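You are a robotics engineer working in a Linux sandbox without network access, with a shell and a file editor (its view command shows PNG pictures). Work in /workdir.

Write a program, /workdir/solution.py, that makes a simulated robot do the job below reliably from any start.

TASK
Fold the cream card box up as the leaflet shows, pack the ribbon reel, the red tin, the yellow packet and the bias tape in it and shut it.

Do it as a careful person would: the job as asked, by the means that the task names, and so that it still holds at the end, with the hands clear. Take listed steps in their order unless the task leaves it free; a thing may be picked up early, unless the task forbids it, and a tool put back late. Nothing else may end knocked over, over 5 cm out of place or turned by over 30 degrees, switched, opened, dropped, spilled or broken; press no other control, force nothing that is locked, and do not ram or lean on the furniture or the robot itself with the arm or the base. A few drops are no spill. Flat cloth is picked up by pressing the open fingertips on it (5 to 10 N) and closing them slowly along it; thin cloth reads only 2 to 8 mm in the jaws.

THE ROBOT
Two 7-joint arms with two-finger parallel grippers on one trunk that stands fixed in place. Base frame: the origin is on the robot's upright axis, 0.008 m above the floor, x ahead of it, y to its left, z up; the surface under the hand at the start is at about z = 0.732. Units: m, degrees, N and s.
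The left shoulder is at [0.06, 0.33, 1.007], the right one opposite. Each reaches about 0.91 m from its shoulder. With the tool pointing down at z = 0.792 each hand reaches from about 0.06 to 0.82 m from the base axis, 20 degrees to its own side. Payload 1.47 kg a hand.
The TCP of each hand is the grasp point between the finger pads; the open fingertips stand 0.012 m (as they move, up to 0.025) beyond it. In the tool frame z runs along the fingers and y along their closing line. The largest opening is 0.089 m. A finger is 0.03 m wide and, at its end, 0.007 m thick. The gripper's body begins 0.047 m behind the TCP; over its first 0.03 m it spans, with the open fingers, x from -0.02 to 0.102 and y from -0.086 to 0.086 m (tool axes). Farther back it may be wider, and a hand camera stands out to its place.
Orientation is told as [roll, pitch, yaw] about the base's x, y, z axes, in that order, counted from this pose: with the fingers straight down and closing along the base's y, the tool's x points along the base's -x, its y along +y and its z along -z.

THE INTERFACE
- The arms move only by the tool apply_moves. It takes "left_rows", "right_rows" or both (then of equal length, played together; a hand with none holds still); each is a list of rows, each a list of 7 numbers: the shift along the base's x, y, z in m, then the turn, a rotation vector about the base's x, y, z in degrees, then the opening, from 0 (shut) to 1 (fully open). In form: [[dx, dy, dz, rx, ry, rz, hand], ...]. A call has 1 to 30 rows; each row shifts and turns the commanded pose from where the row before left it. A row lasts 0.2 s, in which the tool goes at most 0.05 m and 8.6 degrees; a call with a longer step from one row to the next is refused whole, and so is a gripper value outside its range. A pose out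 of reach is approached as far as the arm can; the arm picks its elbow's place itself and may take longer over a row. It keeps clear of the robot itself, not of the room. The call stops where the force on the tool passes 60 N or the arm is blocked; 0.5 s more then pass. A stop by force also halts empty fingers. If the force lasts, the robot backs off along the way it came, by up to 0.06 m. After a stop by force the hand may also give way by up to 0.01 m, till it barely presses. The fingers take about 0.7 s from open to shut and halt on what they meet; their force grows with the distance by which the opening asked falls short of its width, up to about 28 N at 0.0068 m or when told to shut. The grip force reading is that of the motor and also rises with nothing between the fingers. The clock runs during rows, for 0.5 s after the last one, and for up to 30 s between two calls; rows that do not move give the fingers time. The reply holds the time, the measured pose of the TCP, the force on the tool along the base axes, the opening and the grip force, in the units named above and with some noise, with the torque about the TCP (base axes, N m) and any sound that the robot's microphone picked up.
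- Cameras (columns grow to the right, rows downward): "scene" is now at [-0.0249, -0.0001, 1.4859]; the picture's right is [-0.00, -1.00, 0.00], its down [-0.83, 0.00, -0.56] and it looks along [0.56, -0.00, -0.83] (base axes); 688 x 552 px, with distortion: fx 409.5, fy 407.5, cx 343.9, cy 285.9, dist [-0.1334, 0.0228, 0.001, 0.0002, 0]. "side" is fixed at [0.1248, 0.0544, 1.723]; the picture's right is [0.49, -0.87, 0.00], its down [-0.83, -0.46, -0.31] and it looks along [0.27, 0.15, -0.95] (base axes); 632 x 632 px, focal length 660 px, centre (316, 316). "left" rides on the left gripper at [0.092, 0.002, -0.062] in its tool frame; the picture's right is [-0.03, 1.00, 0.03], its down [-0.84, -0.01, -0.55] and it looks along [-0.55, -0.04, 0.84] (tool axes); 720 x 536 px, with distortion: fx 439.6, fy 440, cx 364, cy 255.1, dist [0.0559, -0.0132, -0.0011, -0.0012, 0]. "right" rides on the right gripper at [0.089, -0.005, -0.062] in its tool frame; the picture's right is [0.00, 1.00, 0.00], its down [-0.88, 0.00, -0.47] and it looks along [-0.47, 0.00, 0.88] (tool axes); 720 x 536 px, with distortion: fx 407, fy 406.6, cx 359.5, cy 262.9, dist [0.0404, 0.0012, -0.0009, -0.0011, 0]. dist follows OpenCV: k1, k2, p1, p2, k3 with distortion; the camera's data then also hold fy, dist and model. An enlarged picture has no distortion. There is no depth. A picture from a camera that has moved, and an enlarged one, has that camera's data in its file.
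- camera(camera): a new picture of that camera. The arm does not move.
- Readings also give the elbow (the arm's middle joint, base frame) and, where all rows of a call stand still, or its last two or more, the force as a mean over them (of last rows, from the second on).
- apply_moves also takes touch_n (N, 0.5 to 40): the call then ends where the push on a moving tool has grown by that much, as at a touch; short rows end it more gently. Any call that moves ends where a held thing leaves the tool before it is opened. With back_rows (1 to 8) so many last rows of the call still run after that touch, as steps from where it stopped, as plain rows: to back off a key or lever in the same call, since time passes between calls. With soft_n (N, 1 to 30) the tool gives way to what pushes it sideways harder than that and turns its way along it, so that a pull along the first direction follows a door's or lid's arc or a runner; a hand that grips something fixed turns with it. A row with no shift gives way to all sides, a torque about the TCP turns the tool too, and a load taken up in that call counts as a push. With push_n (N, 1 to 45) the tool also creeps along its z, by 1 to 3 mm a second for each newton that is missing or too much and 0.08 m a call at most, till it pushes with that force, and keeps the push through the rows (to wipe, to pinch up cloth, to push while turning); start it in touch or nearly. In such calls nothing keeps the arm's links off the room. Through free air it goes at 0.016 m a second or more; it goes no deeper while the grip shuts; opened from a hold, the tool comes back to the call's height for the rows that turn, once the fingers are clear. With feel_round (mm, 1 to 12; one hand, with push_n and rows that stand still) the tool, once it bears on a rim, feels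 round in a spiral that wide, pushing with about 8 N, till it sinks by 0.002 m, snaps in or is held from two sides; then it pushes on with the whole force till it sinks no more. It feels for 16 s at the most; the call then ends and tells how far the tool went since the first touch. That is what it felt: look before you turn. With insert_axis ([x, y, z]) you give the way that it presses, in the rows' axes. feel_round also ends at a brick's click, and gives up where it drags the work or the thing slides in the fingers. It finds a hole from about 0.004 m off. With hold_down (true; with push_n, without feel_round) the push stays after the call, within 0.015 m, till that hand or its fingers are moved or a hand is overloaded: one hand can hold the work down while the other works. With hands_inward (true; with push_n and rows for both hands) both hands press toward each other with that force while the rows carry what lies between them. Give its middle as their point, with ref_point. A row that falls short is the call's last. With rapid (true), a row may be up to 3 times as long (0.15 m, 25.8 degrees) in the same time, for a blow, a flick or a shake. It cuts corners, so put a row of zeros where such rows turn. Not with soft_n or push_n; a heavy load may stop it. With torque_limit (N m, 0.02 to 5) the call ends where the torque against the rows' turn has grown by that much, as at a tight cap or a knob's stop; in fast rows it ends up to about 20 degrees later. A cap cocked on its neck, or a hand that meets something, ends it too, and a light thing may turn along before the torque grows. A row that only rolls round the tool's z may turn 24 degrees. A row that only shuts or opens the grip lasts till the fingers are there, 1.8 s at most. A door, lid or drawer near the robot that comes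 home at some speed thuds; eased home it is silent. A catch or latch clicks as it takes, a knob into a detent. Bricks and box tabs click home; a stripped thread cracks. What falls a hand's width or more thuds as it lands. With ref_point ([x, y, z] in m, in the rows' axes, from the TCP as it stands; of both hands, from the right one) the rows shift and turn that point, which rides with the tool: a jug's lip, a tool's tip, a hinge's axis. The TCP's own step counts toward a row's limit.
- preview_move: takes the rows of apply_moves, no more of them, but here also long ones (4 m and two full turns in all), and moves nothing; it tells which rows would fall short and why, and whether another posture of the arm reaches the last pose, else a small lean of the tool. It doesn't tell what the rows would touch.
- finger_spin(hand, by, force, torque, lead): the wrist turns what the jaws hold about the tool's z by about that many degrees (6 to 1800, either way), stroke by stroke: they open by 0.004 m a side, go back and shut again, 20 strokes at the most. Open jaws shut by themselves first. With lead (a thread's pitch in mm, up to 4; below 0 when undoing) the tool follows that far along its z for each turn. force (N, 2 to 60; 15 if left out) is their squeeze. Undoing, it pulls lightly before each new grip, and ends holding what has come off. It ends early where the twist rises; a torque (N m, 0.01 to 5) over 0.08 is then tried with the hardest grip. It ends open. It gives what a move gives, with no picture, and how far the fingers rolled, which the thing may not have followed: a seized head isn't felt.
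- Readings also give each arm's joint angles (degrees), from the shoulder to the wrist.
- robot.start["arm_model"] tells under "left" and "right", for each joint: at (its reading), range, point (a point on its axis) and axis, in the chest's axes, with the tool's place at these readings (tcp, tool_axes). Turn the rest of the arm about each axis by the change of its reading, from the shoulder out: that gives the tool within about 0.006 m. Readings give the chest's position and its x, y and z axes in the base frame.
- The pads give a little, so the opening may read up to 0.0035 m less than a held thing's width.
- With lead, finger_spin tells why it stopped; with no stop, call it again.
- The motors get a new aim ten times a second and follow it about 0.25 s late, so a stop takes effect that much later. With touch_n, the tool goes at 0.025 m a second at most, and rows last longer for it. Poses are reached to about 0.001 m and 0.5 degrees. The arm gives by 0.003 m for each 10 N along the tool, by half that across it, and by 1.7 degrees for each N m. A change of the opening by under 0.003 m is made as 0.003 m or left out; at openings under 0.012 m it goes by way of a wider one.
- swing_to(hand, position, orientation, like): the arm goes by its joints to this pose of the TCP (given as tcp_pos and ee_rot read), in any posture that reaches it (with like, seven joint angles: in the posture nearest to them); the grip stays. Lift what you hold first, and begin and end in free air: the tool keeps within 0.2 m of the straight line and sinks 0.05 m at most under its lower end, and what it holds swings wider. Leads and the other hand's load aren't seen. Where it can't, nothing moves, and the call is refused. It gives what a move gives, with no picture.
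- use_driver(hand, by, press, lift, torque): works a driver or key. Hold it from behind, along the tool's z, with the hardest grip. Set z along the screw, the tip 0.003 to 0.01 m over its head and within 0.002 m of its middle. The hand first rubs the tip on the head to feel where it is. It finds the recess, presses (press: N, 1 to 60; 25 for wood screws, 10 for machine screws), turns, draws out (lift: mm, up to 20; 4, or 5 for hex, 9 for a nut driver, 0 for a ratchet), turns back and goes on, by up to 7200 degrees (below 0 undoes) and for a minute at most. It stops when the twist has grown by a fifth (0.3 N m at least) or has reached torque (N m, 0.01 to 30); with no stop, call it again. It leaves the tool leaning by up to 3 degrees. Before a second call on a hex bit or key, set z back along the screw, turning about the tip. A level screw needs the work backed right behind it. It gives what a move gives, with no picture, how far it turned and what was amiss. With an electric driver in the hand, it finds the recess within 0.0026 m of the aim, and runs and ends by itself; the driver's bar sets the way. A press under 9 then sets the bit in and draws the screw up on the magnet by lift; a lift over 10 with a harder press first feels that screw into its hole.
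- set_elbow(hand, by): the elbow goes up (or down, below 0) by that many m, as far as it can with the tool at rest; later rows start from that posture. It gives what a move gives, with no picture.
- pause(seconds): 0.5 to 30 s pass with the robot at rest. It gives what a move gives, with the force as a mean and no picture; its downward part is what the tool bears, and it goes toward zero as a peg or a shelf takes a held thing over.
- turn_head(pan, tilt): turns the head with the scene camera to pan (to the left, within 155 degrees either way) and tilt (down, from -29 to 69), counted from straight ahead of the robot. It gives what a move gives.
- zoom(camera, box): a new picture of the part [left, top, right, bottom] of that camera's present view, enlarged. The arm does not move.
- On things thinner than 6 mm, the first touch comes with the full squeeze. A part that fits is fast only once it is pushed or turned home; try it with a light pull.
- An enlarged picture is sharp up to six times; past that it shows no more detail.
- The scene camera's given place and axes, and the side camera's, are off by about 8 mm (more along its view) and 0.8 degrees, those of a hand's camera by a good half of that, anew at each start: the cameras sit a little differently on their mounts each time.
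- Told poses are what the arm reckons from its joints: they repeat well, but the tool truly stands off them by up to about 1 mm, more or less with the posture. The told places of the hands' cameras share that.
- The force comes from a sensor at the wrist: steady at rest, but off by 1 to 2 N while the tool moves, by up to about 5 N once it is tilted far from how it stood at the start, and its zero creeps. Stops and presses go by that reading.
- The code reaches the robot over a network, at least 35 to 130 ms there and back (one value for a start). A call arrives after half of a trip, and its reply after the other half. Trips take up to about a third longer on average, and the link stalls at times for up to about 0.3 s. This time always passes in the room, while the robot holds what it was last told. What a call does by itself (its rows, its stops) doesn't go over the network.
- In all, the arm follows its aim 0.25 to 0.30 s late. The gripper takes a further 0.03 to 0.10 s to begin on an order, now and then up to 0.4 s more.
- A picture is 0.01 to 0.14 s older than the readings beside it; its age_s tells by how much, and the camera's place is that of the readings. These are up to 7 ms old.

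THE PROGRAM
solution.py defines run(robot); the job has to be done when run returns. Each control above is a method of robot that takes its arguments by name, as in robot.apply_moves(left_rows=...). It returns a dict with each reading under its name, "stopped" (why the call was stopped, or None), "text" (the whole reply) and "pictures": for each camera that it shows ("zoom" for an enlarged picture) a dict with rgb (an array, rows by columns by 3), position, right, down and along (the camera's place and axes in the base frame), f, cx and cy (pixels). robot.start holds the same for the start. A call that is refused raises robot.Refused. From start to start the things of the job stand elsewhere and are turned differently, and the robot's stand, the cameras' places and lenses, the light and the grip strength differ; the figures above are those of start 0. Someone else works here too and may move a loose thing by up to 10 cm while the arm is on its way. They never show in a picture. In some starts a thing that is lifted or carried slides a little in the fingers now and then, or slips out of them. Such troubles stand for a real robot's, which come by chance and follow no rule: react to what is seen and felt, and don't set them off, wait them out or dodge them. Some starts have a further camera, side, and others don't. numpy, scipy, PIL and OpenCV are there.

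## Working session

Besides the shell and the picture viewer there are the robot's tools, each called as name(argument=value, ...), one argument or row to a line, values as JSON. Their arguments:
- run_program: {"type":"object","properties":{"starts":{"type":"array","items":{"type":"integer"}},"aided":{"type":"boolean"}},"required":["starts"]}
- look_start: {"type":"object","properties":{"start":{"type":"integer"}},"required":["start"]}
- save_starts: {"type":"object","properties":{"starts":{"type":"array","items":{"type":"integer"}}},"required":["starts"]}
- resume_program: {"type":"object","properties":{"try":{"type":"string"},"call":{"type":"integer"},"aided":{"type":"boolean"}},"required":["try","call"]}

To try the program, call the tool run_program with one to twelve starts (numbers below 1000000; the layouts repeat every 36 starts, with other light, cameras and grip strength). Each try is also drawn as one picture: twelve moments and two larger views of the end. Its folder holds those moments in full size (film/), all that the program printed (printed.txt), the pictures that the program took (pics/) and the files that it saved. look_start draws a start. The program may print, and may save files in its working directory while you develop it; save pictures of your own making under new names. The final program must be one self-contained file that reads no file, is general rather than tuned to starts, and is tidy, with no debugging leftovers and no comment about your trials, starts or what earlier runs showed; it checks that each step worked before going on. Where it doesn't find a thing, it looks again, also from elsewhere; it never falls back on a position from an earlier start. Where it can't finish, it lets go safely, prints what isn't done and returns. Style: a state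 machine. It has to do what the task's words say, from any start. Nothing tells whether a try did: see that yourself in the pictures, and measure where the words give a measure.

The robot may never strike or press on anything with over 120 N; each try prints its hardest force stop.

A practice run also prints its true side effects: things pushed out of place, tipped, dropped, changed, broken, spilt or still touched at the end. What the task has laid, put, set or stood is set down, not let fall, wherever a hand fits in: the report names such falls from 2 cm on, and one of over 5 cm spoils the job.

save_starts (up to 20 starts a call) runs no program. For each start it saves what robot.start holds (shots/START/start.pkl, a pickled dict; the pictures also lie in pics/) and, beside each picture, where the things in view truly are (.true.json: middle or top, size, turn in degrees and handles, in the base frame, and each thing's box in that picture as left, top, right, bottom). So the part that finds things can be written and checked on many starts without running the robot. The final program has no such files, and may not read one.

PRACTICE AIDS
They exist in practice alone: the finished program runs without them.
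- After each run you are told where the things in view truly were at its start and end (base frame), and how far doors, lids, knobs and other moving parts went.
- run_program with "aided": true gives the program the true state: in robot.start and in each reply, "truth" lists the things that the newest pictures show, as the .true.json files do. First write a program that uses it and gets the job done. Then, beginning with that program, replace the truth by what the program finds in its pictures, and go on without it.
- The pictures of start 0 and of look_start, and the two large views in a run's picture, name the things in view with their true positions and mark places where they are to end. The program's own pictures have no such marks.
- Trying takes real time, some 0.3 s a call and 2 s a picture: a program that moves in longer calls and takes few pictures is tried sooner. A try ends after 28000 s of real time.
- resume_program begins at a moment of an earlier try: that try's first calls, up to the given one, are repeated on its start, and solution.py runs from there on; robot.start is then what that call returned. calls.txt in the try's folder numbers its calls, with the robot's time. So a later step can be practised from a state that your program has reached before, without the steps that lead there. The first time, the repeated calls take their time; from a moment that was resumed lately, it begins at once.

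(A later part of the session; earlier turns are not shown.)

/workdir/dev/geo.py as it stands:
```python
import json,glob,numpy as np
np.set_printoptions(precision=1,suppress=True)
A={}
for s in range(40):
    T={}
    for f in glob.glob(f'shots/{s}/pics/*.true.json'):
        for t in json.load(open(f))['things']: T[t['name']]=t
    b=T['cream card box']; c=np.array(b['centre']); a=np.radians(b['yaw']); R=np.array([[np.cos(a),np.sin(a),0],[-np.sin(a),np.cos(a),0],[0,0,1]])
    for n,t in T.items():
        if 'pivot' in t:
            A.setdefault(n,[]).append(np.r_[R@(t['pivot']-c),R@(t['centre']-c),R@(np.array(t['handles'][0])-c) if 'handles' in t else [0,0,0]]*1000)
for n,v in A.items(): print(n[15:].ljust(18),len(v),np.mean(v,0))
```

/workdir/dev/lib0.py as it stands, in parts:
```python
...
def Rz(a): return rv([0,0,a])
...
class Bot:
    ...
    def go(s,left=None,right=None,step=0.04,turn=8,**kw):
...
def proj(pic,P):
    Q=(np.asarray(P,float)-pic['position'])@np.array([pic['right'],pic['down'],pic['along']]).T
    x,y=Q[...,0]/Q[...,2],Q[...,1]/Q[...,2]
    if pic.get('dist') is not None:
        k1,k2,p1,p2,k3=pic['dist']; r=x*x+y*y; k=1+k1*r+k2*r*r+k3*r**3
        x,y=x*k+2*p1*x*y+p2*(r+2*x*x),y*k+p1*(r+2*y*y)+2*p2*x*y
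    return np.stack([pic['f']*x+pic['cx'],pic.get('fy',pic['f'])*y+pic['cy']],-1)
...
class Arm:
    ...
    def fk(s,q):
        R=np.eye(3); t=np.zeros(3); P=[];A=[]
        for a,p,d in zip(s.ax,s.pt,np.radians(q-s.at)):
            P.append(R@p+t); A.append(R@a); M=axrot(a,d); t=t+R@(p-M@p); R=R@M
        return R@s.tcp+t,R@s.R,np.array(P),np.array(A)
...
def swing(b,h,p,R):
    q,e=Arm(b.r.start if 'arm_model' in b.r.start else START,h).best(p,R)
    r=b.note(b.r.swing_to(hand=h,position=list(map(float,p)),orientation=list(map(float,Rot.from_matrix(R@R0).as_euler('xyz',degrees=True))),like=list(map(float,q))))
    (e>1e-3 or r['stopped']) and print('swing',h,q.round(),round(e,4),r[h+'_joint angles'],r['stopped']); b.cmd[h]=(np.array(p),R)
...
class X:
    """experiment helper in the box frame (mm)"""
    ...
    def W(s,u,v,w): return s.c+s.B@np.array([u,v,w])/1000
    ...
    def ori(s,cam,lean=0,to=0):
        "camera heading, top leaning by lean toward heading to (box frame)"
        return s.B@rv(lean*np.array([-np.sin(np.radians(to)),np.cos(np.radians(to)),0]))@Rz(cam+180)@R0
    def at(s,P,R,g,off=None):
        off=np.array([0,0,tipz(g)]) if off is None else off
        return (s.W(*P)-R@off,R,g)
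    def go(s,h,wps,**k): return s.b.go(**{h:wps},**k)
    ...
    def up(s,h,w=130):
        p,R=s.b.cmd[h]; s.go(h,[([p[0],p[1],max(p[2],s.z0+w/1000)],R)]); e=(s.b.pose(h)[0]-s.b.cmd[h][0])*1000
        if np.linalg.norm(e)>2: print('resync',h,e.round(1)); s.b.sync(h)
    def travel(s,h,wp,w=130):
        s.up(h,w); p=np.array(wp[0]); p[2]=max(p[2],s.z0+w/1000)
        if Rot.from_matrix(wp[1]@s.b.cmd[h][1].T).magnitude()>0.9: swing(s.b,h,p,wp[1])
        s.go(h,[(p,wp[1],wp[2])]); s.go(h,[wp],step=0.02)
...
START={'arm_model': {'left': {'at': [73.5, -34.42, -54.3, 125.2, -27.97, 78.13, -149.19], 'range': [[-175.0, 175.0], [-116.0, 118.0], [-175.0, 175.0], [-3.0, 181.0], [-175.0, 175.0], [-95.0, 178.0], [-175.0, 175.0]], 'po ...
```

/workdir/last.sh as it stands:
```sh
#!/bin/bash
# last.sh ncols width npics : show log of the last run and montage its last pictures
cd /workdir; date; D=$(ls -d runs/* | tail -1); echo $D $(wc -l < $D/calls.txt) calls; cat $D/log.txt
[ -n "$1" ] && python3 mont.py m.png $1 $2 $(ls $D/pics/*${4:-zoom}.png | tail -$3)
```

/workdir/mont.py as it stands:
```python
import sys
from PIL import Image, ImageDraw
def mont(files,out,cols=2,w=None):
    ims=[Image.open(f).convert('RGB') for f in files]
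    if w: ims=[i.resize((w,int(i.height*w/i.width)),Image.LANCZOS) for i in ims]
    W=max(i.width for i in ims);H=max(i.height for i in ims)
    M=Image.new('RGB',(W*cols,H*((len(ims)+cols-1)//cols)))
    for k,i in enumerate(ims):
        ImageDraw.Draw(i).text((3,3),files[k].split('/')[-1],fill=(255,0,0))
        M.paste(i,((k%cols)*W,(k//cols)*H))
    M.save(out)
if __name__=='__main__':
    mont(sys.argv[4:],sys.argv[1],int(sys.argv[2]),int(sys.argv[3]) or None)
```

resume_program(
  try="021_start22",
  call=82,
  aided=true,
)

```text
start 22: the program ran to its end; ended at 184 s after 29 calls; force stops 0; side effects: notions box is still touched; picture: runs/022_start22/film.png
truly, at the start (base frame, m): cream card box middle [0.445, 0.124, 0.734], turned -7.0 degrees; ribbon reel middle [0.332, -0.173, 0.742], turned -69.0 degrees; cream card box inside top [0.445, 0.126, 0.736], turned -7.0 degrees; red tin middle [0.593, -0.119, 0.741], turned 35.0 degrees; yellow packet middle [0.392, -0.145, 0.741], turned -53.0 degrees; bias tape middle [0.491, -0.148, 0.741], turned -74.0 degrees; cream card box back wall middle [0.457, 0.231, 0.734], turned to -0.0 degrees (shut 90.0, open 0.0); cream card box left side middle [0.332, 0.137, 0.734], turned to -0.0 degrees (shut 90.0, open 0.0); cream card box left back ear middle [0.345, 0.244, 0.734], turned to 0.0 degrees (shut 90.0, open 0.0); cream card box right side middle [0.557, 0.111, 0.734], turned to -0.0 degrees (shut 90.0, open 0.0); cream card box front wall middle [0.432, 0.016, 0.734], turned to -0.0 degrees (shut 90.0, open 0.0); cream card box right back ear middle [0.569, 0.218, 0.734], turned to 0.0 degrees (shut 90.0, open 0.0); cream card box wall top middle [0.429, -0.013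, 0.734], turned to -0.0 degrees (shut 90.0, open 0.0); cream card box left front ear middle [0.32, 0.03, 0.734], turned to -0.0 degrees (shut 90.0, open 0.0); cream card box lid middle [0.469, 0.334, 0.734], turned to 0.0 degrees (shut 90.0, open 0.0); cream card box right front ear middle [0.545, 0.004, 0.734], turned to -0.0 degrees (shut 90.0, open 0.0)
truly, at the end (base frame, m): cream card box middle [0.449, 0.125, 0.734], turned -8.0 degrees; ribbon reel middle [0.332, -0.173, 0.742], turned -69.0 degrees; cream card box inside top [0.45, 0.127, 0.736], turned -8.0 degrees; red tin middle [0.593, -0.119, 0.741], turned 35.0 degrees; yellow packet middle [0.392, -0.145, 0.741], turned -53.0 degrees; bias tape middle [0.491, -0.148, 0.741], turned -74.0 degrees; cream card box back wall middle [0.464, 0.233, 0.734], turned to 0.0 degrees (shut 90.0, open 0.0); cream card box right back ear middle [0.529, 0.193, 0.77], turned to 91.5 degrees (shut 90.0, open 0.0); cream card box left back ear middle [0.392, 0.21, 0.769], turned to 93.3 degrees (shut 90.0, open 0.0); cream card box right side middle [0.545, 0.112, 0.759], turned to 68.0 degrees (shut 90.0, open 0.0); cream card box left side middle [0.355, 0.138, 0.759], turned to 69.8 degrees (shut 90.0, open 0.0); cream card box right front ear middle [0.508, 0.039, 0.77], turned to 91.3 degrees (shut 90.0, open 0.0); cream card box left front ear middle [0.372, 0.059, 0.769], turned to 93.1 degrees (shut 90.0, open 0.0); cream card box front wall middle [0.435, 0.018, 0.734], turned to 0.2 degrees (shut 90.0, open 0.0); cream card box lid middle [0.478, 0.335, 0.734], turned to -0.0 degrees (shut 90.0, open 0.0); cream card box wall top middle [0.431, -0.011, 0.734], turned to 1.1 degrees (shut 90.0, open 0.0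)
truly, parts that move: cream card box back wall turns from 90 (shut) to 0 (open) degrees: -0 at the start, -0 to -0 on the way, 0 at the end; cream card box left side turns from 90 (shut) to 0 (open) degrees: -0 at the start, -0 to 88.1 on the way, 69.8 at the end; cream card box left back ear turns from 90 (shut) to 0 (open) degrees: 0 at the start, 0 to 172 on the way, 93.3 at the end; cream card box right side turns from 90 (shut) to 0 (open) degrees: -0 at the start, -0 to 86.9 on the way, 68 at the end; cream card box front wall turns from 90 (shut) to 0 (open) degrees: -0 at the start, -0 to 0.2 on the way, 0.2 at the end; cream card box right back ear turns from 90 (shut) to 0 (open) degrees: 0 at the start, -1.1 to 172 on the way, 91.5 at the end; cream card box wall top turns from 90 (shut) to 0 (open) degrees: -0 at the start, -0 to 1.1 on the way, 1.1 at the end; cream card box left front ear turns from 90 (shut) to 0 (open) degrees: -0 at the start, -0 to 171.2 on the way, 93.1 at the end
```

```bash
cd /workdir && ./last.sh 2 600 4
```

```text
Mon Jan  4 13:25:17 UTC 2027
runs/022_start22 111 calls
in [ 1.3 -191.1 0.2] F[-0.3 -3.5 4.7] Sr=68 Sl=70 EFr=91 EFl=93 EBr=92 EBl=93 box [0. 0. 1.] -8 0
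lift [ -0.1 -183.3 37.4] F[ 0.2 -0.3 -0.1] T=1 I=1
lift [ 0.2 -119.1 102.3] F[-0.2 -0.5 0.3]
off [ 0.3 -182.7 58.5] F[-0. -0.5 0.6]
wall [ 0.4 -96.4 98.1] F[ 0.5 -0.2 0. ]
roll30 [ 0.5 -72.8 99.9] F[0. 0. 0.2]
roll60 [ 0.5 -50.7 89.6] F[-0.1 -0. 0. ]
roll90 [ 0.3 -37.3 69.6] F[-0.1 -0.2 0.3]
roll120 [ 0.2 -38.2 50.1] F[ 0.2 -0.6 0.1]
roll150 [ 0.5 -46.5 35. ] F[-0.3 -0.3 -0.3]
roll180 [ 0.2 -60.5 26.2] F[ 0.1 -0.3 0.1]
push [ 0.4 -63.8 26.8] F[ 0.4 -0.1 0.1]
away [ 0.4 -45.2 130.3] F[ 0.3 -0.2 -0.3]
```

View /workdir/m.png

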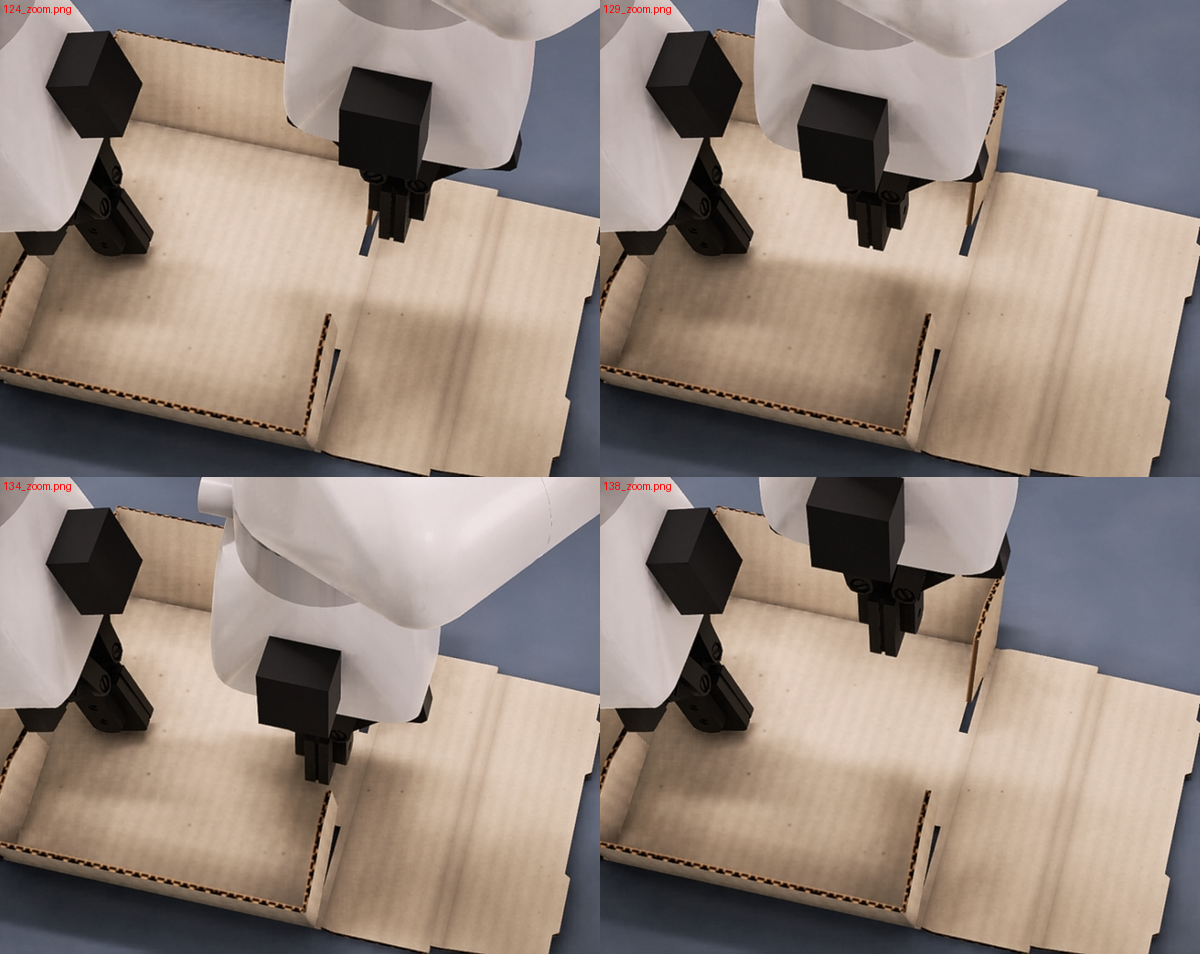

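```bash
cd /workdir && cat > dev/rect.py <<'E'
import sys,json; sys.path.insert(0,'/workdir/dev')
from lib0 import *
def load(f):
    p=json.load(open(f[:-4]+'.json')); p={k:(np.array(v) if isinstance(v,list) else v) for k,v in p.items()}; p['rgb']=cv2.imread(f)[...,::-1].copy(); return p
if __name__=='__main__':
    T={t['name']:t for t in json.load(open('shots/0/pics/000_scene.true.json'))['things']}
    print(T['cream card box'],T['cream card box lid flap'],T['cream card box inner wall'])
    for i in (8,9):
        p=load('runs/003_start0/pics/00%d_zoom.png'%i); print({k:v for k,v in p.items() if k!='rgb'})
E
python3 dev/rect.py
```

```text
Traceback (most recent call last):
  File "/workdir/dev/rect.py", line 7, in <module>
    print(T['cream card box'],T['cream card box lid flap'],T['cream card box inner wall'])
                              ~^^^^^^^^^^^^^^^^^^^^^^^^^^^
KeyError: 'cream card box lid flap'
```

View /workdir/runs/003_start0/pics/009_zoom.png

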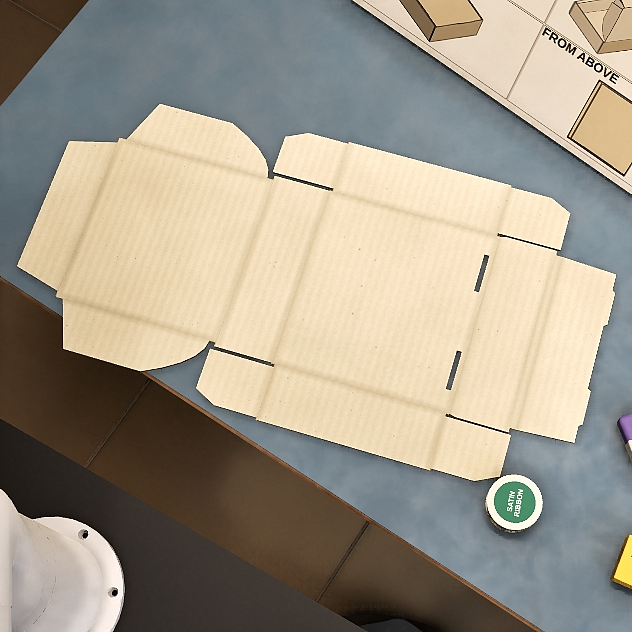

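```bash
cd /workdir && python3 dev/geo.py; cat > dev/r2.py <<'E'
from rect import *
p=load('/workdir/runs/003_start0/pics/009_zoom.png')
def rect(cx,cy,yaw,k=4,z=0.7355):
    V,U=np.meshgrid(np.arange(350,-210,-1/k),np.arange(150,-150.01,-1/k))
    P=np.dstack([U,V,U*0])/1000@Rz(yaw).T+[cx,cy,z]; m=proj(p,P).astype(np.float32)
    return cv2.remap(p['rgb'],m[...,0],m[...,1],cv2.INTER_CUBIC)
from scipy.optimize import minimize
def mask(im): return np.clip((im[...,0].astype(float)-150)/40,0,1)*(np.clip((im[...,0].astype(float)-im[...,2])/15,0,1))
def cost(x):
    m=mask(rect(.425+x[0]/1000,.212,14+x[1],1))[8:-8,:480]; return np.abs(m-m[::-1]).sum()
r=minimize(cost,[0,0],method='Nelder-Mead',options=dict(initial_simplex=[[0,0],[10,0],[0,2]])); print(r.x,r.fun)
im=rect(.425+r.x[0]/1000,.212,14+r.x[1]); m=(mask(im)>.5).astype(np.uint8)
cs,_=cv2.findContours(m,cv2.RETR_LIST,cv2.CHAIN_APPROX_NONE)
for C in sorted(cs,key=len)[::-1][:6]:
    A=cv2.approxPolyDP(C,3.2,True)[:,0]; print(len(C),[(round(150-y/4,1),round(350-x/4,1)) for x,y in A.tolist()])
E
cd dev; python3 r2.py
```

```text
back wall          40 [  0.   81.6   0.   -0.1 108.2   0.    0.    0.    0. ]
right back ear     25 [113.8  78.2   0.  113.2 107.7   0.  108.8 130.2   0. ]
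right side         38 [ 86.5  -0.    0.  113.2   0.1   0.    0.    0.    0. ]
inner wall         34 [   0.  -141.4    0.     0.1 -167.6    0.     0.  -185.8    0. ]
lid                21 [ -0.1 134.5   0.    0.1 211.1   0.    0.    0.    0. ]
left back ear      37 [-113.8   78.1    0.  -113.1  107.4    0.  -102.7  130.2    0. ]
right lid wing     6 [ 82.4 211.1   0.  102.8 214.4   0.  119.6 227.1   0. ]
left side          38 [ -86.5   -0.     0.  -113.1   -0.     0.     0.     0.     0. ]
wall top           38 [   0.  -134.7    0.     0.1 -138.1    0.     0.     0.     0. ]
front wall         39 [  -0.   -81.5    0.     0.1 -108.3    0.     0.     0.     0. ]
right front ear    27 [ 113.8  -78.     0.   113.1 -107.5    0.   108.8 -130.1    0. ]
left lid wing      18 [ -82.   211.2    0.  -102.6  214.6    0.  -119.2  227.     0. ]
left front ear     32 [-113.7  -78.3    0.  -113.  -107.6    0.  -102.4 -130.3    0. ]
lid flap           1 [  3.  286.9   0.    2.7 309.8   0.    2.7 324.3   0. ]
[ 6.5252 -1.4691] 782.1233333333334
9942 [(65.2, 336.8), (-65.2, 336.8), (-77.0, 293.0), (-83.2, 291.2), (-83.2, 285.2), (-127.2, 267.2), (-127.2, 194.8), (-123.5, 186.8), (-121.2, 184.8), (-121.2, 182.0), (-118.8, 179.8), (-118.8, 177.5), (-115.0, 173.5), (-115.2, 171.8), (-110.0, 163.8), (-108.0, 163.0), (-108.5, 162.0), (-103.8, 156.8), (-102.2, 156.5), (-102.5, 155.5), (-100.8, 155.0), (-101.5, 154.2), (-91.5, 147.2), (-83.5, 145.5), (-83.0, 140.5), (-84.0, 139.2), (-87.0, 139.0), (-87.0, 101.8), (-85.8, 100.8), (-86.8, 99.5), (-86.5, 86.5), (-87.8, 85.8), (-87.8, 82.5), (-90.5, 83.2), (-90.2, 142.0), (-128.2, 142.0), (-137.8, 122.8), (-137.8, 83.2), (-140.2, 82.5), (-140.0, -75.0), (-138.2, -75.0), (-138.0, -113.8), (-128.0, -134.0), (-90.5, -134.2), (-90.5, -75.8), (-89.5, -74.5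), (-87.5, -75.2), (-86.8, -78.8), (-88.2, -82.8), (-88.2, -98.5), (-87.2, -99.2), (-88.2, -104.5), (-87.2, -105.8), (-88.2, -106.5), (-88.2, -111.0), (-87.2, -112.2), (-88.0, -111.5), (-88.5, -113.8), (-87.2, -117.8), (-88.2, -123.5), (-87.2, -124.8), (-88.0, -124.0), (-88.2, -131.5), (-83.8, -132.5), (-83.5, -149.2), (-82.2, -150.5), (-83.5, -152.8), (-82.0, -154.2), (-83.0, -160.8), (-81.5, -162.5), (-82.8, -164.2), (-82.5, -168.5), (-81.0, -170.2), (-82.2, -171.8), (-81.0, -173.2), (-82.0, -176.5), (-80.5, -178.0), (-81.8, -179.5), (-81.5, -184.2), (-80.0, -186.2), (-81.0, -186.0), (-81.0, -188.5), (-80.8, -187.5), (-77.8, -187.5), (-77.2, -188.5), (-74.0, -187.5), (-73.2, -188.8), (-70.2, -187.5), (-69.5, -188.8), (-66.5, -187.5), (-60.5, -191.8), (-58.8, -190.8), (-56.5, -191.8), (-55.0, -190.8), (-52.8, -191.8), (-51.0, -190.8), (-49.2, -191.8), (-47.5, -190.8), (-45.5, -191.8), (-43.8, -190.8), (-41.8, -191.8), (-40.0, -190.8), (-32.5, -191.8), (-32.0, -189.2), (-30.0, -187.5), (-28.5, -188.5), (-25.2, -187.5), (-24.5, -188.8), (-22.2, -187.5), (-20.8, -188.8), (-19.8, -187.8), (-18.5, -188.5), (-18.5, -187.5), (-17.0, -188.8), (-14.8, -187.5), (-13.0, -188.8), (-10.8, -187.5), (-9.2, -188.8), (-7.0, -187.5), (-5.5, -188.8), (-3.0, -187.5), (-1.5, -188.8), (0.8, -187.5), (2.5, -188.8), (4.8, -187.5), (6.2, -188.8), (8.5, -187.5), (10.2, -188.8), (12.5, -187.5), (14.0, -188.8), (16.5, -187.5), (17.8, -188.8), (20.2, -187.5), (23.5, -188.8), (24.8, -187.5), (25.8, -188.8), (29.8, -188.5), (34.0, -191.8), (39.2, -190.8), (40.2, -191.8), (61.8, -192.0), (65.2, -189.0), (71.2, -188.8), (72.2, -187.5), (73.2, -188.8), (79.2, -188.8), (81.0, -187.5), (80.5, -184.8), (81.5, -184.5), (80.8, -181.8), (81.8, -180.0), (80.8, -179.0), (81.8, -179.0), (83.0, -158.0), (82.0, -155.8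), (83.0, -153.2), (82.0, -152.5), (83.5, -148.0), (82.5, -146.5), (83.8, -145.0), (83.8, -133.0), (84.8, -131.8), (87.5, -131.8), (86.8, -131.0), (88.2, -130.0), (87.2, -129.0), (88.2, -125.8), (87.0, -124.2), (88.2, -123.5), (88.2, -119.0), (87.2, -118.8), (88.2, -117.0), (88.2, -112.5), (87.2, -112.0), (88.2, -110.2), (87.2, -108.2), (88.2, -106.5), (88.2, -98.2), (87.2, -98.0), (88.2, -94.5), (87.0, -93.2), (88.0, -93.5), (88.2, -88.0), (87.2, -87.5), (88.2, -83.8), (86.8, -79.0), (87.5, -75.0), (90.5, -75.8), (90.0, -80.2), (91.2, -82.0), (90.0, -81.0), (90.0, -84.2), (91.2, -85.2), (90.0, -87.2), (91.2, -88.5), (90.0, -90.5), (90.0, -94.5), (91.2, -95.8), (91.0, -97.0), (90.2, -95.2), (90.0, -98.2), (91.2, -98.8), (90.2, -100.2), (91.2, -103.8), (90.0, -104.8), (91.2, -106.2), (91.0, -107.5), (90.2, -105.5), (90.0, -108.5), (91.2, -109.2), (90.2, -110.8), (91.2, -114.2), (90.5, -113.8), (90.0, -115.5), (91.5, -117.2), (90.0, -118.8), (91.2, -119.5), (90.2, -120.8), (91.2, -124.5), (90.0, -125.8), (91.5, -127.8), (90.2, -126.5), (90.0, -129.5), (91.2, -130.2), (90.2, -133.2), (92.0, -133.5), (91.5, -134.2), (96.2, -133.5), (98.2, -134.5), (100.0, -133.2), (102.8, -134.5), (102.2, -133.8), (104.5, -133.2), (105.2, -134.5), (106.0, -133.5), (114.0, -134.5), (115.5, -133.2), (117.0, -134.8), (119.0, -133.2), (120.8, -134.5), (121.5, -133.5), (123.5, -134.5), (128.5, -133.5), (132.0, -126.8), (131.0, -126.0), (133.5, -124.0), (138.0, -114.8), (137.0, -110.0), (138.2, -109.2), (138.2, -105.0), (137.2, -104.5), (138.2, -104.0), (137.2, -100.8), (138.2, -98.5), (137.0, -95.5), (138.5, -93.8), (137.0, -92.5), (138.2, -90.8), (136.8, -88.0), (138.0, -87.2), (137.0, -86.0), (138.2, -84.0), (137.0, -82.2), (138.0, -82.2), (138.0, -75.8), (139.8, -74.8), (140.2, -72.0), (138.8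, -70.0), (140.0, -68.2), (139.0, -67.5), (140.0, -65.0), (138.8, -62.2), (140.2, -61.2), (138.8, -59.5), (140.0, -57.8), (139.0, -55.5), (139.8, -56.0), (140.2, -54.8), (139.0, -53.0), (140.2, -49.8), (138.8, -48.8), (140.0, -47.2), (140.0, -45.2), (138.8, -45.0), (140.0, -43.2), (139.0, -41.2), (139.8, -41.8), (140.2, -40.2), (139.0, -38.8), (140.2, -35.2), (138.8, -34.2), (140.2, -29.8), (139.0, -28.0), (140.0, -27.2), (139.0, -23.0), (140.2, -20.5), (138.8, -19.5), (140.2, -15.2), (139.0, -13.2), (140.0, -10.0), (138.8, -8.5), (140.2, -7.0), (138.8, -4.8), (140.2, -0.5), (139.0, 1.2), (139.8, 4.8), (138.8, 5.2), (140.0, 7.2), (139.0, 12.5), (140.2, 14.0), (139.0, 16.0), (140.2, 19.2), (138.8, 20.2), (140.0, 21.8), (139.0, 22.8), (140.0, 23.8), (138.8, 24.2), (140.0, 25.8), (139.0, 26.5), (140.0, 29.0), (138.8, 31.5), (140.2, 33.0), (138.8, 34.8), (140.0, 36.5), (139.0, 37.5), (140.0, 38.0), (140.0, 40.8), (139.0, 41.2), (140.0, 44.8), (139.0, 46.2), (140.2, 47.8), (138.8, 49.5), (140.0, 51.2), (139.0, 52.5), (140.0, 52.5), (140.0, 55.8), (138.8, 57.0), (140.0, 58.5), (138.8, 61.0), (140.2, 63.0), (138.8, 64.2), (140.0, 66.2), (138.8, 68.2), (140.0, 70.2), (139.0, 70.8), (140.0, 73.0), (138.8, 74.8), (140.0, 77.0), (138.8, 79.2), (140.2, 81.8), (137.8, 83.8), (138.0, 87.2), (136.8, 89.0), (138.0, 91.0), (136.8, 97.2), (138.2, 98.2), (136.8, 100.8), (138.2, 105.0), (137.0, 106.8), (138.0, 110.2), (136.8, 112.2), (138.0, 113.0), (136.8, 116.0), (138.0, 116.8), (137.0, 118.2), (138.0, 118.5), (138.2, 121.8), (137.0, 121.8), (137.0, 125.5), (134.5, 126.8), (134.2, 130.8), (131.8, 132.2), (132.0, 135.2), (129.2, 137.0), (129.8, 139.2), (128.2, 142.2), (126.8, 141.2), (126.2, 142.5), (125.0, 141.5), (117.2, 142.8), (110.0, 142.8), (109.5, 141.5), (107.5, 142.5), (106.5, 141.5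), (104.2, 142.5), (99.5, 141.5), (98.5, 142.8), (94.8, 142.8), (93.2, 141.5), (91.8, 142.5), (90.0, 140.5), (91.0, 137.5), (90.2, 139.2), (90.0, 136.5), (91.2, 135.5), (90.0, 133.2), (90.0, 129.2), (91.2, 127.8), (90.0, 125.8), (91.2, 124.8), (90.0, 122.0), (91.2, 121.0), (90.0, 118.8), (91.2, 117.0), (90.0, 115.0), (91.2, 114.0), (90.2, 112.8), (91.2, 109.0), (90.2, 109.5), (90.0, 104.0), (91.0, 103.8), (90.0, 99.8), (91.2, 99.5), (91.2, 98.2), (90.2, 98.5), (91.2, 94.8), (90.2, 96.0), (90.0, 92.8), (91.2, 91.5), (90.0, 90.2), (90.2, 83.2), (87.5, 82.8), (86.2, 86.5), (86.8, 91.5), (85.5, 92.0), (86.8, 93.8), (86.8, 98.5), (85.5, 98.8), (86.8, 100.8), (85.8, 101.5), (86.8, 101.8), (86.8, 105.5), (86.0, 105.0), (85.5, 106.5), (87.0, 108.2), (86.8, 116.2), (86.0, 115.8), (85.5, 117.0), (87.0, 118.8), (86.8, 122.8), (85.8, 123.0), (86.8, 123.5), (86.8, 127.2), (86.2, 126.5), (85.5, 127.8), (86.8, 129.2), (86.5, 131.2), (85.5, 131.2), (87.0, 133.2), (86.0, 139.8), (83.0, 139.5), (82.2, 142.5), (83.0, 145.8), (87.2, 146.5), (88.8, 148.0), (89.8, 147.8), (89.0, 147.0), (90.8, 147.2), (91.2, 148.8), (92.8, 148.2), (100.2, 152.8), (101.0, 155.5), (102.5, 155.5), (107.8, 161.2), (107.5, 162.8), (109.5, 163.0), (114.0, 170.8), (113.5, 171.8), (115.0, 171.8), (119.2, 178.2), (127.0, 194.2), (126.2, 195.5), (127.8, 197.8), (127.5, 205.8), (126.2, 207.0), (127.5, 208.0), (126.2, 210.8), (127.5, 212.5), (127.8, 239.2), (127.5, 259.0), (126.2, 263.2), (127.5, 266.5), (124.2, 269.5), (82.8, 285.5), (82.2, 292.2), (78.2, 292.2), (76.8, 293.5)]
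749 [(-150.0, -128.0), (-150.0, -133.5), (-142.0, -133.2), (-133.8, -137.2), (-129.5, -142.0), (-129.2, -145.0), (-127.8, -147.8), (-127.8, -145.2), (-126.8, -148.2), (-127.8, -149.5), (-126.5, -151.5), (-127.5, -158.0), (-132.8, -166.0), (-136.5, -168.8), (-138.8, -168.8), (-139.5, -170.2), (-150.0, -170.5), (-150.0, -174.0), (-139.2, -174.0), (-132.0, -170.2), (-126.2, -163.5), (-124.2, -159.5), (-123.0, -150.8), (-126.0, -140.5), (-130.2, -135.5), (-129.8, -134.5), (-128.2, -136.0), (-129.8, -134.2), (-130.8, -135.0), (-137.0, -131.0), (-141.2, -130.0), (-142.0, -128.5), (-143.2, -129.8), (-143.8, -128.2), (-146.0, -129.2), (-145.8, -128.2)]
387 [(67.5, -71.0), (65.2, -73.8), (29.0, -73.0), (29.5, -68.5), (35.8, -68.8), (35.8, -67.8), (38.0, -68.8), (42.8, -68.8), (42.8, -67.8), (49.8, -68.8), (51.0, -67.5), (52.2, -68.8), (59.8, -68.8), (61.2, -67.8), (62.2, -68.8), (65.8, -68.5)]
335 [(-29.0, -70.8), (-29.8, -73.8), (-63.5, -73.8), (-66.5, -72.8), (-66.5, -69.5), (-64.2, -68.2), (-30.5, -68.5)]
26 [(-122.8, -146.8), (-123.5, -143.5)]
23 [(-81.5, -179.8), (-80.8, -182.5)]
```

```bash
cd /workdir
sed -i 's/L=112.2/L=110.7/; s/L-4/L-6/g' dev/e11.py; cat dev/lib0.py dev/e11.py > solution.py
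```

```text
(no output)
```

resume_program(
  try="021_start22",
  call=82,
  aided=true,
)

```text
start 22: the program ran to its end; ended at 184 s after 29 calls; force stops 0; side effects: notions box is still touched; picture: runs/023_start22/film.png
truly, at the start (base frame, m): cream card box middle [0.445, 0.124, 0.734], turned -7.0 degrees; ribbon reel middle [0.332, -0.173, 0.742], turned -69.0 degrees; cream card box inside top [0.445, 0.126, 0.736], turned -7.0 degrees; red tin middle [0.593, -0.119, 0.741], turned 35.0 degrees; yellow packet middle [0.392, -0.145, 0.741], turned -53.0 degrees; bias tape middle [0.491, -0.148, 0.741], turned -74.0 degrees; cream card box back wall middle [0.457, 0.231, 0.734], turned to -0.0 degrees (shut 90.0, open 0.0); cream card box left side middle [0.332, 0.137, 0.734], turned to -0.0 degrees (shut 90.0, open 0.0); cream card box left back ear middle [0.345, 0.244, 0.734], turned to 0.0 degrees (shut 90.0, open 0.0); cream card box right side middle [0.557, 0.111, 0.734], turned to -0.0 degrees (shut 90.0, open 0.0); cream card box front wall middle [0.432, 0.016, 0.734], turned to -0.0 degrees (shut 90.0, open 0.0); cream card box right back ear middle [0.569, 0.218, 0.734], turned to 0.0 degrees (shut 90.0, open 0.0); cream card box wall top middle [0.429, -0.013, 0.734], turned to -0.0 degrees (shut 90.0, open 0.0); cream card box left front ear middle [0.32, 0.03, 0.734], turned to -0.0 degrees (shut 90.0, open 0.0); cream card box lid middle [0.469, 0.334, 0.734], turned to 0.0 degrees (shut 90.0, open 0.0); cream card box right front ear middle [0.545, 0.004, 0.734], turned to -0.0 degrees (shut 90.0, open 0.0)
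truly, at the end (base frame, m): cream card box middle [0.449, 0.125, 0.734], turned -8.0 degrees; ribbon reel middle [0.332, -0.173, 0.742], turned -69.0 degrees; cream card box inside top [0.45, 0.127, 0.736], turned -8.0 degrees; red tin middle [0.593, -0.119, 0.741], turned 35.0 degrees; yellow packet middle [0.392, -0.145, 0.741], turned -53.0 degrees; bias tape middle [0.491, -0.148, 0.741], turned -74.0 degrees; cream card box back wall middle [0.464, 0.233, 0.734], turned to 0.0 degrees (shut 90.0, open 0.0); cream card box right back ear middle [0.528, 0.193, 0.77], turned to 91.5 degrees (shut 90.0, open 0.0); cream card box left back ear middle [0.392, 0.21, 0.769], turned to 93.3 degrees (shut 90.0, open 0.0); cream card box right side middle [0.545, 0.112, 0.759], turned to 68.0 degrees (shut 90.0, open 0.0); cream card box left side middle [0.355, 0.138, 0.759], turned to 69.8 degrees (shut 90.0, open 0.0); cream card box right front ear middle [0.507, 0.039, 0.77], turned to 91.3 degrees (shut 90.0, open 0.0); cream card box left front ear middle [0.371, 0.059, 0.769], turned to 93.1 degrees (shut 90.0, open 0.0); cream card box front wall middle [0.435, 0.018, 0.734], turned to 0.2 degrees (shut 90.0, open 0.0); cream card box lid middle [0.478, 0.335, 0.734], turned to -0.0 degrees (shut 90.0, open 0.0); cream card box wall top middle [0.431, -0.011, 0.734], turned to -0.2 degrees (shut 90.0, open 0.0)
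truly, parts that move: cream card box back wall turns from 90 (shut) to 0 (open) degrees: -0 at the start, -0 to -0 on the way, 0 at the end; cream card box left side turns from 90 (shut) to 0 (open) degrees: -0 at the start, -0 to 69.9 on the way, 69.8 at the end; cream card box left back ear turns from 90 (shut) to 0 (open) degrees: 0 at the start, 0 to 93.3 on the way, 93.3 at the end; cream card box right side turns from 90 (shut) to 0 (open) degrees: -0 at the start, -0 to 68 on the way, 68 at the end; cream card box front wall turns from 90 (shut) to 0 (open) degrees: -0 at the start, -0 to 9.9 on the way, 0.2 at the end; cream card box right back ear turns from 90 (shut) to 0 (open) degrees: 0 at the start, 0 to 91.5 on the way, 91.5 at the end; cream card box wall top turns from 90 (shut) to 0 (open) degrees: -0 at the start, -0.2 to 8.8 on the way, -0.2 at the end; cream card box left front ear turns from 90 (shut) to 0 (open) degrees: -0 at the start, -0 to 93.1 on the way, 93.1 at the end
```

```bash
cd /workdir && ./last.sh 2 500 4
```

```text
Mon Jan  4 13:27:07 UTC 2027
runs/023_start22 111 calls
in [ 1.1 -191.1 -0.1] F[-1.2 -7.4 6.2] Sr=68 Sl=70 EFr=91 EFl=93 EBr=92 EBl=93 box [0. 0. 1.] -8 0
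lift [ 0.6 -184. 34.6] F[ 0.1 -6.2 0.7] F=10 T=9 I=8
lift [ -0.1 -118.9 101.2] F[ 0.2 -0.6 -0.1] F=0 T=-0 I=-0
off [ 0.5 -181.7 58.4] F[-0.3 -0.7 0.5]
wall [ 0.2 -96.6 98.5] F[-0.3 -0.3 0. ]
roll30 [ 0.1 -72. 100.2] F[ 0.2 -0.1 -0.1]
roll60 [ -0. -51. 89.9] F[ 0.1 -0.5 0.1]
roll90 [ -0.1 -37.8 69.6] F[ 0.3 -0.5 0.1]
roll120 [ 0. -37.7 50.7] F[ 0.1 -0.3 0.4]
roll150 [ 0.2 -46.1 34.9] F[ 0.2 -0.4 0.1]
roll180 [ 0.2 -59.9 26.6] F[ 0.2 -0.4 0.1]
push [ 0.8 -62.7 26.9] F[-0.1 -0.3 0.1]
away [ 0.5 -45.1 130.8] F[ 0.1 -0.1 0. ]
```

```bash
cd /workdir && cat > dev/e12.py <<'E'
def run(robot):
    x=X(robot,0.7325); b=x.b
    swing(b,'left',x.W(0,200,250),x.ori(90)); swing(b,'right',x.W(0,-350,250),x.ori(0)); 
    for h,u,v,R in (('left',-60,200,x.ori(90)),('left',120,0,x.ori(90)),('left',0,-120,x.ori(0,30,120)),('right',0,-120,x.ori(0,25,0)),('right',60,0,x.ori(0))):
        x.travel(h,x.at((u,v,20),R,0))
        for d in ((0,0,-4),(4,0,-6),(-4,0,-6),(0,4,-6),(0,-4,-6)):
            x.go(h,[x.at(np.add((u,v,0),d),R,0)]+[(None,)]*3)
        x.up(h)
        if v<0 and h=='left': x.travel(h,x.at((0,250,200),x.ori(0),0))
E
cat dev/lib0.py dev/e12.py > solution.py
cat > dev/fitk.py <<'E'
import sys,glob; sys.path.insert(0,'/workdir/dev')
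from lib0 import *
from scipy.optimize import nnls
A=[];B=[]
for f in glob.glob('/workdir/runs/*/stiff.txt'):
    for l in open(f):
        h,q,F,T,dp,dr=eval(l); x,M,P,Ax=Arm(START,h).fk(np.array(q)); J=np.vstack([np.cross(Ax,x-P).T,Ax.T]); tau=J.T@np.r_[F,T]
        w=np.array([1,1,1,.2,.2,.2])[:,None]; A.append(w*J*tau); B.append(np.r_[dp,dr]*w[:,0])
A=np.array(A);B=np.array(B); k,_=nnls(A.reshape(-1,7),B.ravel()); print(len(A),1/np.maximum(k,1e-6)); E=A@k-B; print(E.std(0)*1000,B.std(0)*1000)
print(np.c_[B[:,:3],E[:,:3]][::3].round(4)*1000)
E
```

```text
(no output)
```

run_program(
  starts=[22],
  aided=true,
)

```text
start 22: the program ran to its end; ended at 84 s after 51 calls; force stops 0; side effects: none; picture: runs/024_start22/film.png
truly, at the start (base frame, m): cream card box middle [0.445, 0.124, 0.734], turned -7.0 degrees; ribbon reel middle [0.332, -0.173, 0.742], turned -69.0 degrees; cream card box inside top [0.445, 0.126, 0.736], turned -7.0 degrees; red tin middle [0.593, -0.119, 0.741], turned 35.0 degrees; yellow packet middle [0.392, -0.145, 0.741], turned -53.0 degrees; bias tape middle [0.491, -0.148, 0.741], turned -74.0 degrees; cream card box back wall middle [0.457, 0.231, 0.734], turned to -0.0 degrees (shut 90.0, open 0.0); cream card box left side middle [0.332, 0.137, 0.734], turned to -0.0 degrees (shut 90.0, open 0.0); cream card box left back ear middle [0.345, 0.244, 0.734], turned to 0.0 degrees (shut 90.0, open 0.0); cream card box right side middle [0.557, 0.111, 0.734], turned to -0.0 degrees (shut 90.0, open 0.0); cream card box front wall middle [0.432, 0.016, 0.734], turned to -0.0 degrees (shut 90.0, open 0.0); cream card box right back ear middle [0.569, 0.218, 0.734], turned to 0.0 degrees (shut 90.0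, open 0.0); cream card box wall top middle [0.429, -0.013, 0.734], turned to -0.0 degrees (shut 90.0, open 0.0); cream card box left front ear middle [0.32, 0.03, 0.734], turned to -0.0 degrees (shut 90.0, open 0.0); cream card box lid middle [0.469, 0.334, 0.734], turned to 0.0 degrees (shut 90.0, open 0.0); cream card box right front ear middle [0.545, 0.004, 0.734], turned to -0.0 degrees (shut 90.0, open 0.0)
truly, at the end (base frame, m): cream card box middle [0.445, 0.124, 0.734], turned -7.0 degrees; ribbon reel middle [0.332, -0.173, 0.742], turned -69.0 degrees; cream card box inside top [0.445, 0.126, 0.736], turned -7.0 degrees; red tin middle [0.593, -0.119, 0.741], turned 35.0 degrees; yellow packet middle [0.392, -0.145, 0.741], turned -53.0 degrees; bias tape middle [0.491, -0.148, 0.741], turned -74.0 degrees; cream card box right side middle [0.557, 0.111, 0.734], turned to 0.0 degrees (shut 90.0, open 0.0); cream card box right front ear middle [0.545, 0.004, 0.734], turned to 0.2 degrees (shut 90.0, open 0.0); cream card box front wall middle [0.432, 0.016, 0.734], turned to 0.2 degrees (shut 90.0, open 0.0); cream card box right back ear middle [0.569, 0.218, 0.734], turned to 0.5 degrees (shut 90.0, open 0.0); cream card box back wall middle [0.457, 0.231, 0.734], turned to 0.0 degrees (shut 90.0, open 0.0); cream card box wall top middle [0.429, -0.013, 0.734], turned to 0.4 degrees (shut 90.0, open 0.0); cream card box inner wall middle [0.426, -0.043, 0.735], turned to 0.0 degrees (shut 90.0, open 0.0); cream card box left side middle [0.332, 0.137, 0.734], turned to 0.0 degrees (shut 90.0, open 0.0); cream card box lid middle [0.469, 0.334, 0.734], turned to -0.0 degrees (shut 90.0, open 0.0); cream card box lid flap middle [0.48, 0.432, 0.734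], turned to 0.1 degrees (shut 90.0, open 0.0)
truly, parts that move: cream card box back wall turns from 90 (shut) to 0 (open) degrees: -0 at the start, -0.1 to 0.1 on the way, 0 at the end; cream card box left side turns from 90 (shut) to 0 (open) degrees: -0 at the start, -0 to -0 on the way, 0 at the end; cream card box left back ear turns from 90 (shut) to 0 (open) degrees: 0 at the start, 0 to 0 on the way, 0 at the end; cream card box right side turns from 90 (shut) to 0 (open) degrees: -0 at the start, -0 to -0 on the way, 0 at the end; cream card box front wall turns from 90 (shut) to 0 (open) degrees: -0 at the start, -0 to 0.2 on the way, 0.2 at the end; cream card box right back ear turns from 90 (shut) to 0 (open) degrees: 0 at the start, 0 to 0.5 on the way, 0.5 at the end; cream card box wall top turns from 90 (shut) to 0 (open) degrees: -0 at the start, -0 to 0.4 on the way, 0.4 at the end; cream card box left front ear turns from 90 (shut) to 0 (open) degrees: -0 at the start, -0 to -0 on the way, 0 at the end
```

```bash
cd /workdir && ./last.sh; python3 dev/fitk.py
```

```text
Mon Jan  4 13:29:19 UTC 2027
runs/024_start22 51 calls
31 [    414.6491     470.4116    4125.3566 1000000.         200.0643     221.7686      18.715 ]
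[1.2744 1.1562 1.383  1.347  0.8229 0.525 ] [2.6205 2.8783 3.7997 2.1341 1.2434 0.6131]
[[ 1.7 -0.3  6.9  1.4  0.4 -3. ]
 [ 4.1 -2.8  8.9  0.1  0.9 -3.8]
 [ 1.9 -1.3  8.9  1.6 -0.4 -0.4]
 [ 4.   1.7  8.9  1.1 -0.5 -0.1]
 [ 7.4 -3.  13.  -1.4  0.8 -1.1]
 [ 3.3  1.6 12.4 -1.2  0.9 -1. ]
 [ 4.9 -0.5 14.4 -0.3  0.6 -1.2]
 [ 1.   3.5  8.5  0.3 -0.   0.1]
 [ 1.8  4.6  8.4  0.6  0.1  1.1]
 [ 0.6 -4.8  1.2  0.5  2.3 -0.5]
 [ 1.1 -1.4  1.8 -0.   0.5 -0.6]]
```

```bash
cd /workdir && cat > dev/fitk.py <<'E'
import sys,glob; sys.path.insert(0,'/workdir/dev')
from lib0 import *
from scipy.optimize import nnls
A=[];B=[];FF=[]
for f in glob.glob('/workdir/runs/*/stiff.txt'):
    for l in open(f):
        h,q,F,T,dp,dr=eval(l); x,M,P,Ax=Arm(START,h).fk(np.array(q)); J=np.vstack([np.cross(Ax,x-P).T,Ax.T]); tau=J.T@np.r_[F,T]; z=M[:,2]; F=np.array(F)
        if F[2]<8: continue
        A.append(np.c_[(J*tau)[:3],(J*np.tanh(tau/.5))[:3],z*(z@F),F-z*(z@F)]); B.append(dp); FF.append(F)
A=np.array(A);B=np.array(B)
for cols in (list(range(7)),list(range(7))+[14,15],list(range(16))):
    k,_=nnls(A[...,cols].reshape(-1,len(cols)),B.ravel()); print(len(A),(k*1000).round(2)); E=A[...,cols]@k-B; print(E.std(0)*1000,B.std(0)*1000)
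print(np.c_[np.array(FF)/1000,B[:,:3],E[:,:3]][::2].round(4)*1000)
E
python3 dev/fitk.py
```

```text
28 [     2.69      2.26      0.        0.        2.74      5.17 118877.02]
[1.2591 1.0642 1.5005] [2.5699 2.7876 2.5325]
28 [    1.53     0.85     0.63     1.14     2.75     2.17 43200.39     0.27     0.14]
[0.5612 0.5119 0.6037] [2.5699 2.7876 2.5325]
28 [    1.17     0.85     0.58     1.15     2.57     2.12 46122.64     0.91     0.       0.       0.       0.       0.       0.       0.27     0.14]
[0.5626 0.4728 0.6054] [2.5699 2.7876 2.5325]
[[-3.4  0.7 16.8  1.7 -0.3  6.9  0.8  0.7  0.1]
 [ 4.9 -0.9 16.   7.4 -0.7  8.9  0.4  0.2  0.3]
 [ 0.3  5.8 18.6  5.1  2.8  9.   0.4 -0.4  0.1]
 [-3.9  1.  15.   1.9 -1.3  8.9  0.3 -0.4 -0. ]
 [-1.8 -2.5 13.9  2.1 -4.9  9.   0.7  0.9  0.2]
 [-3.   2.9 23.4  2.2 -1.6 11.1  0.9  0.1  0.9]
 [ 4.6 -0.5 21.5  7.4 -3.  13.  -0.3  0.5  0.1]
 [-2.5  7.4 28.1  4.1  1.2 12.9  0.9 -0.   1.3]
 [-8.6 -3.5 29.   1.3  3.  14.3 -0.6  0.5 -0.7]
 [-4.3 -8.3 28.8  4.9 -0.5 14.4 -0.   0.2 -0.5]
 [-2.2 -2.1  9.   1.6  1.4  6.4 -0.6 -0.3 -0.4]
 [ 2.6 -0.3  9.4  4.5  1.7  8.5  0.2 -0.4 -0.4]
 [ 0.4  2.5  9.8  1.8  4.6  8.4  0.2  0.   0.2]
 [ 0.  -6.6 18.5  3.8 -1.2  7.6  0.6 -0.2  1. ]]
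```

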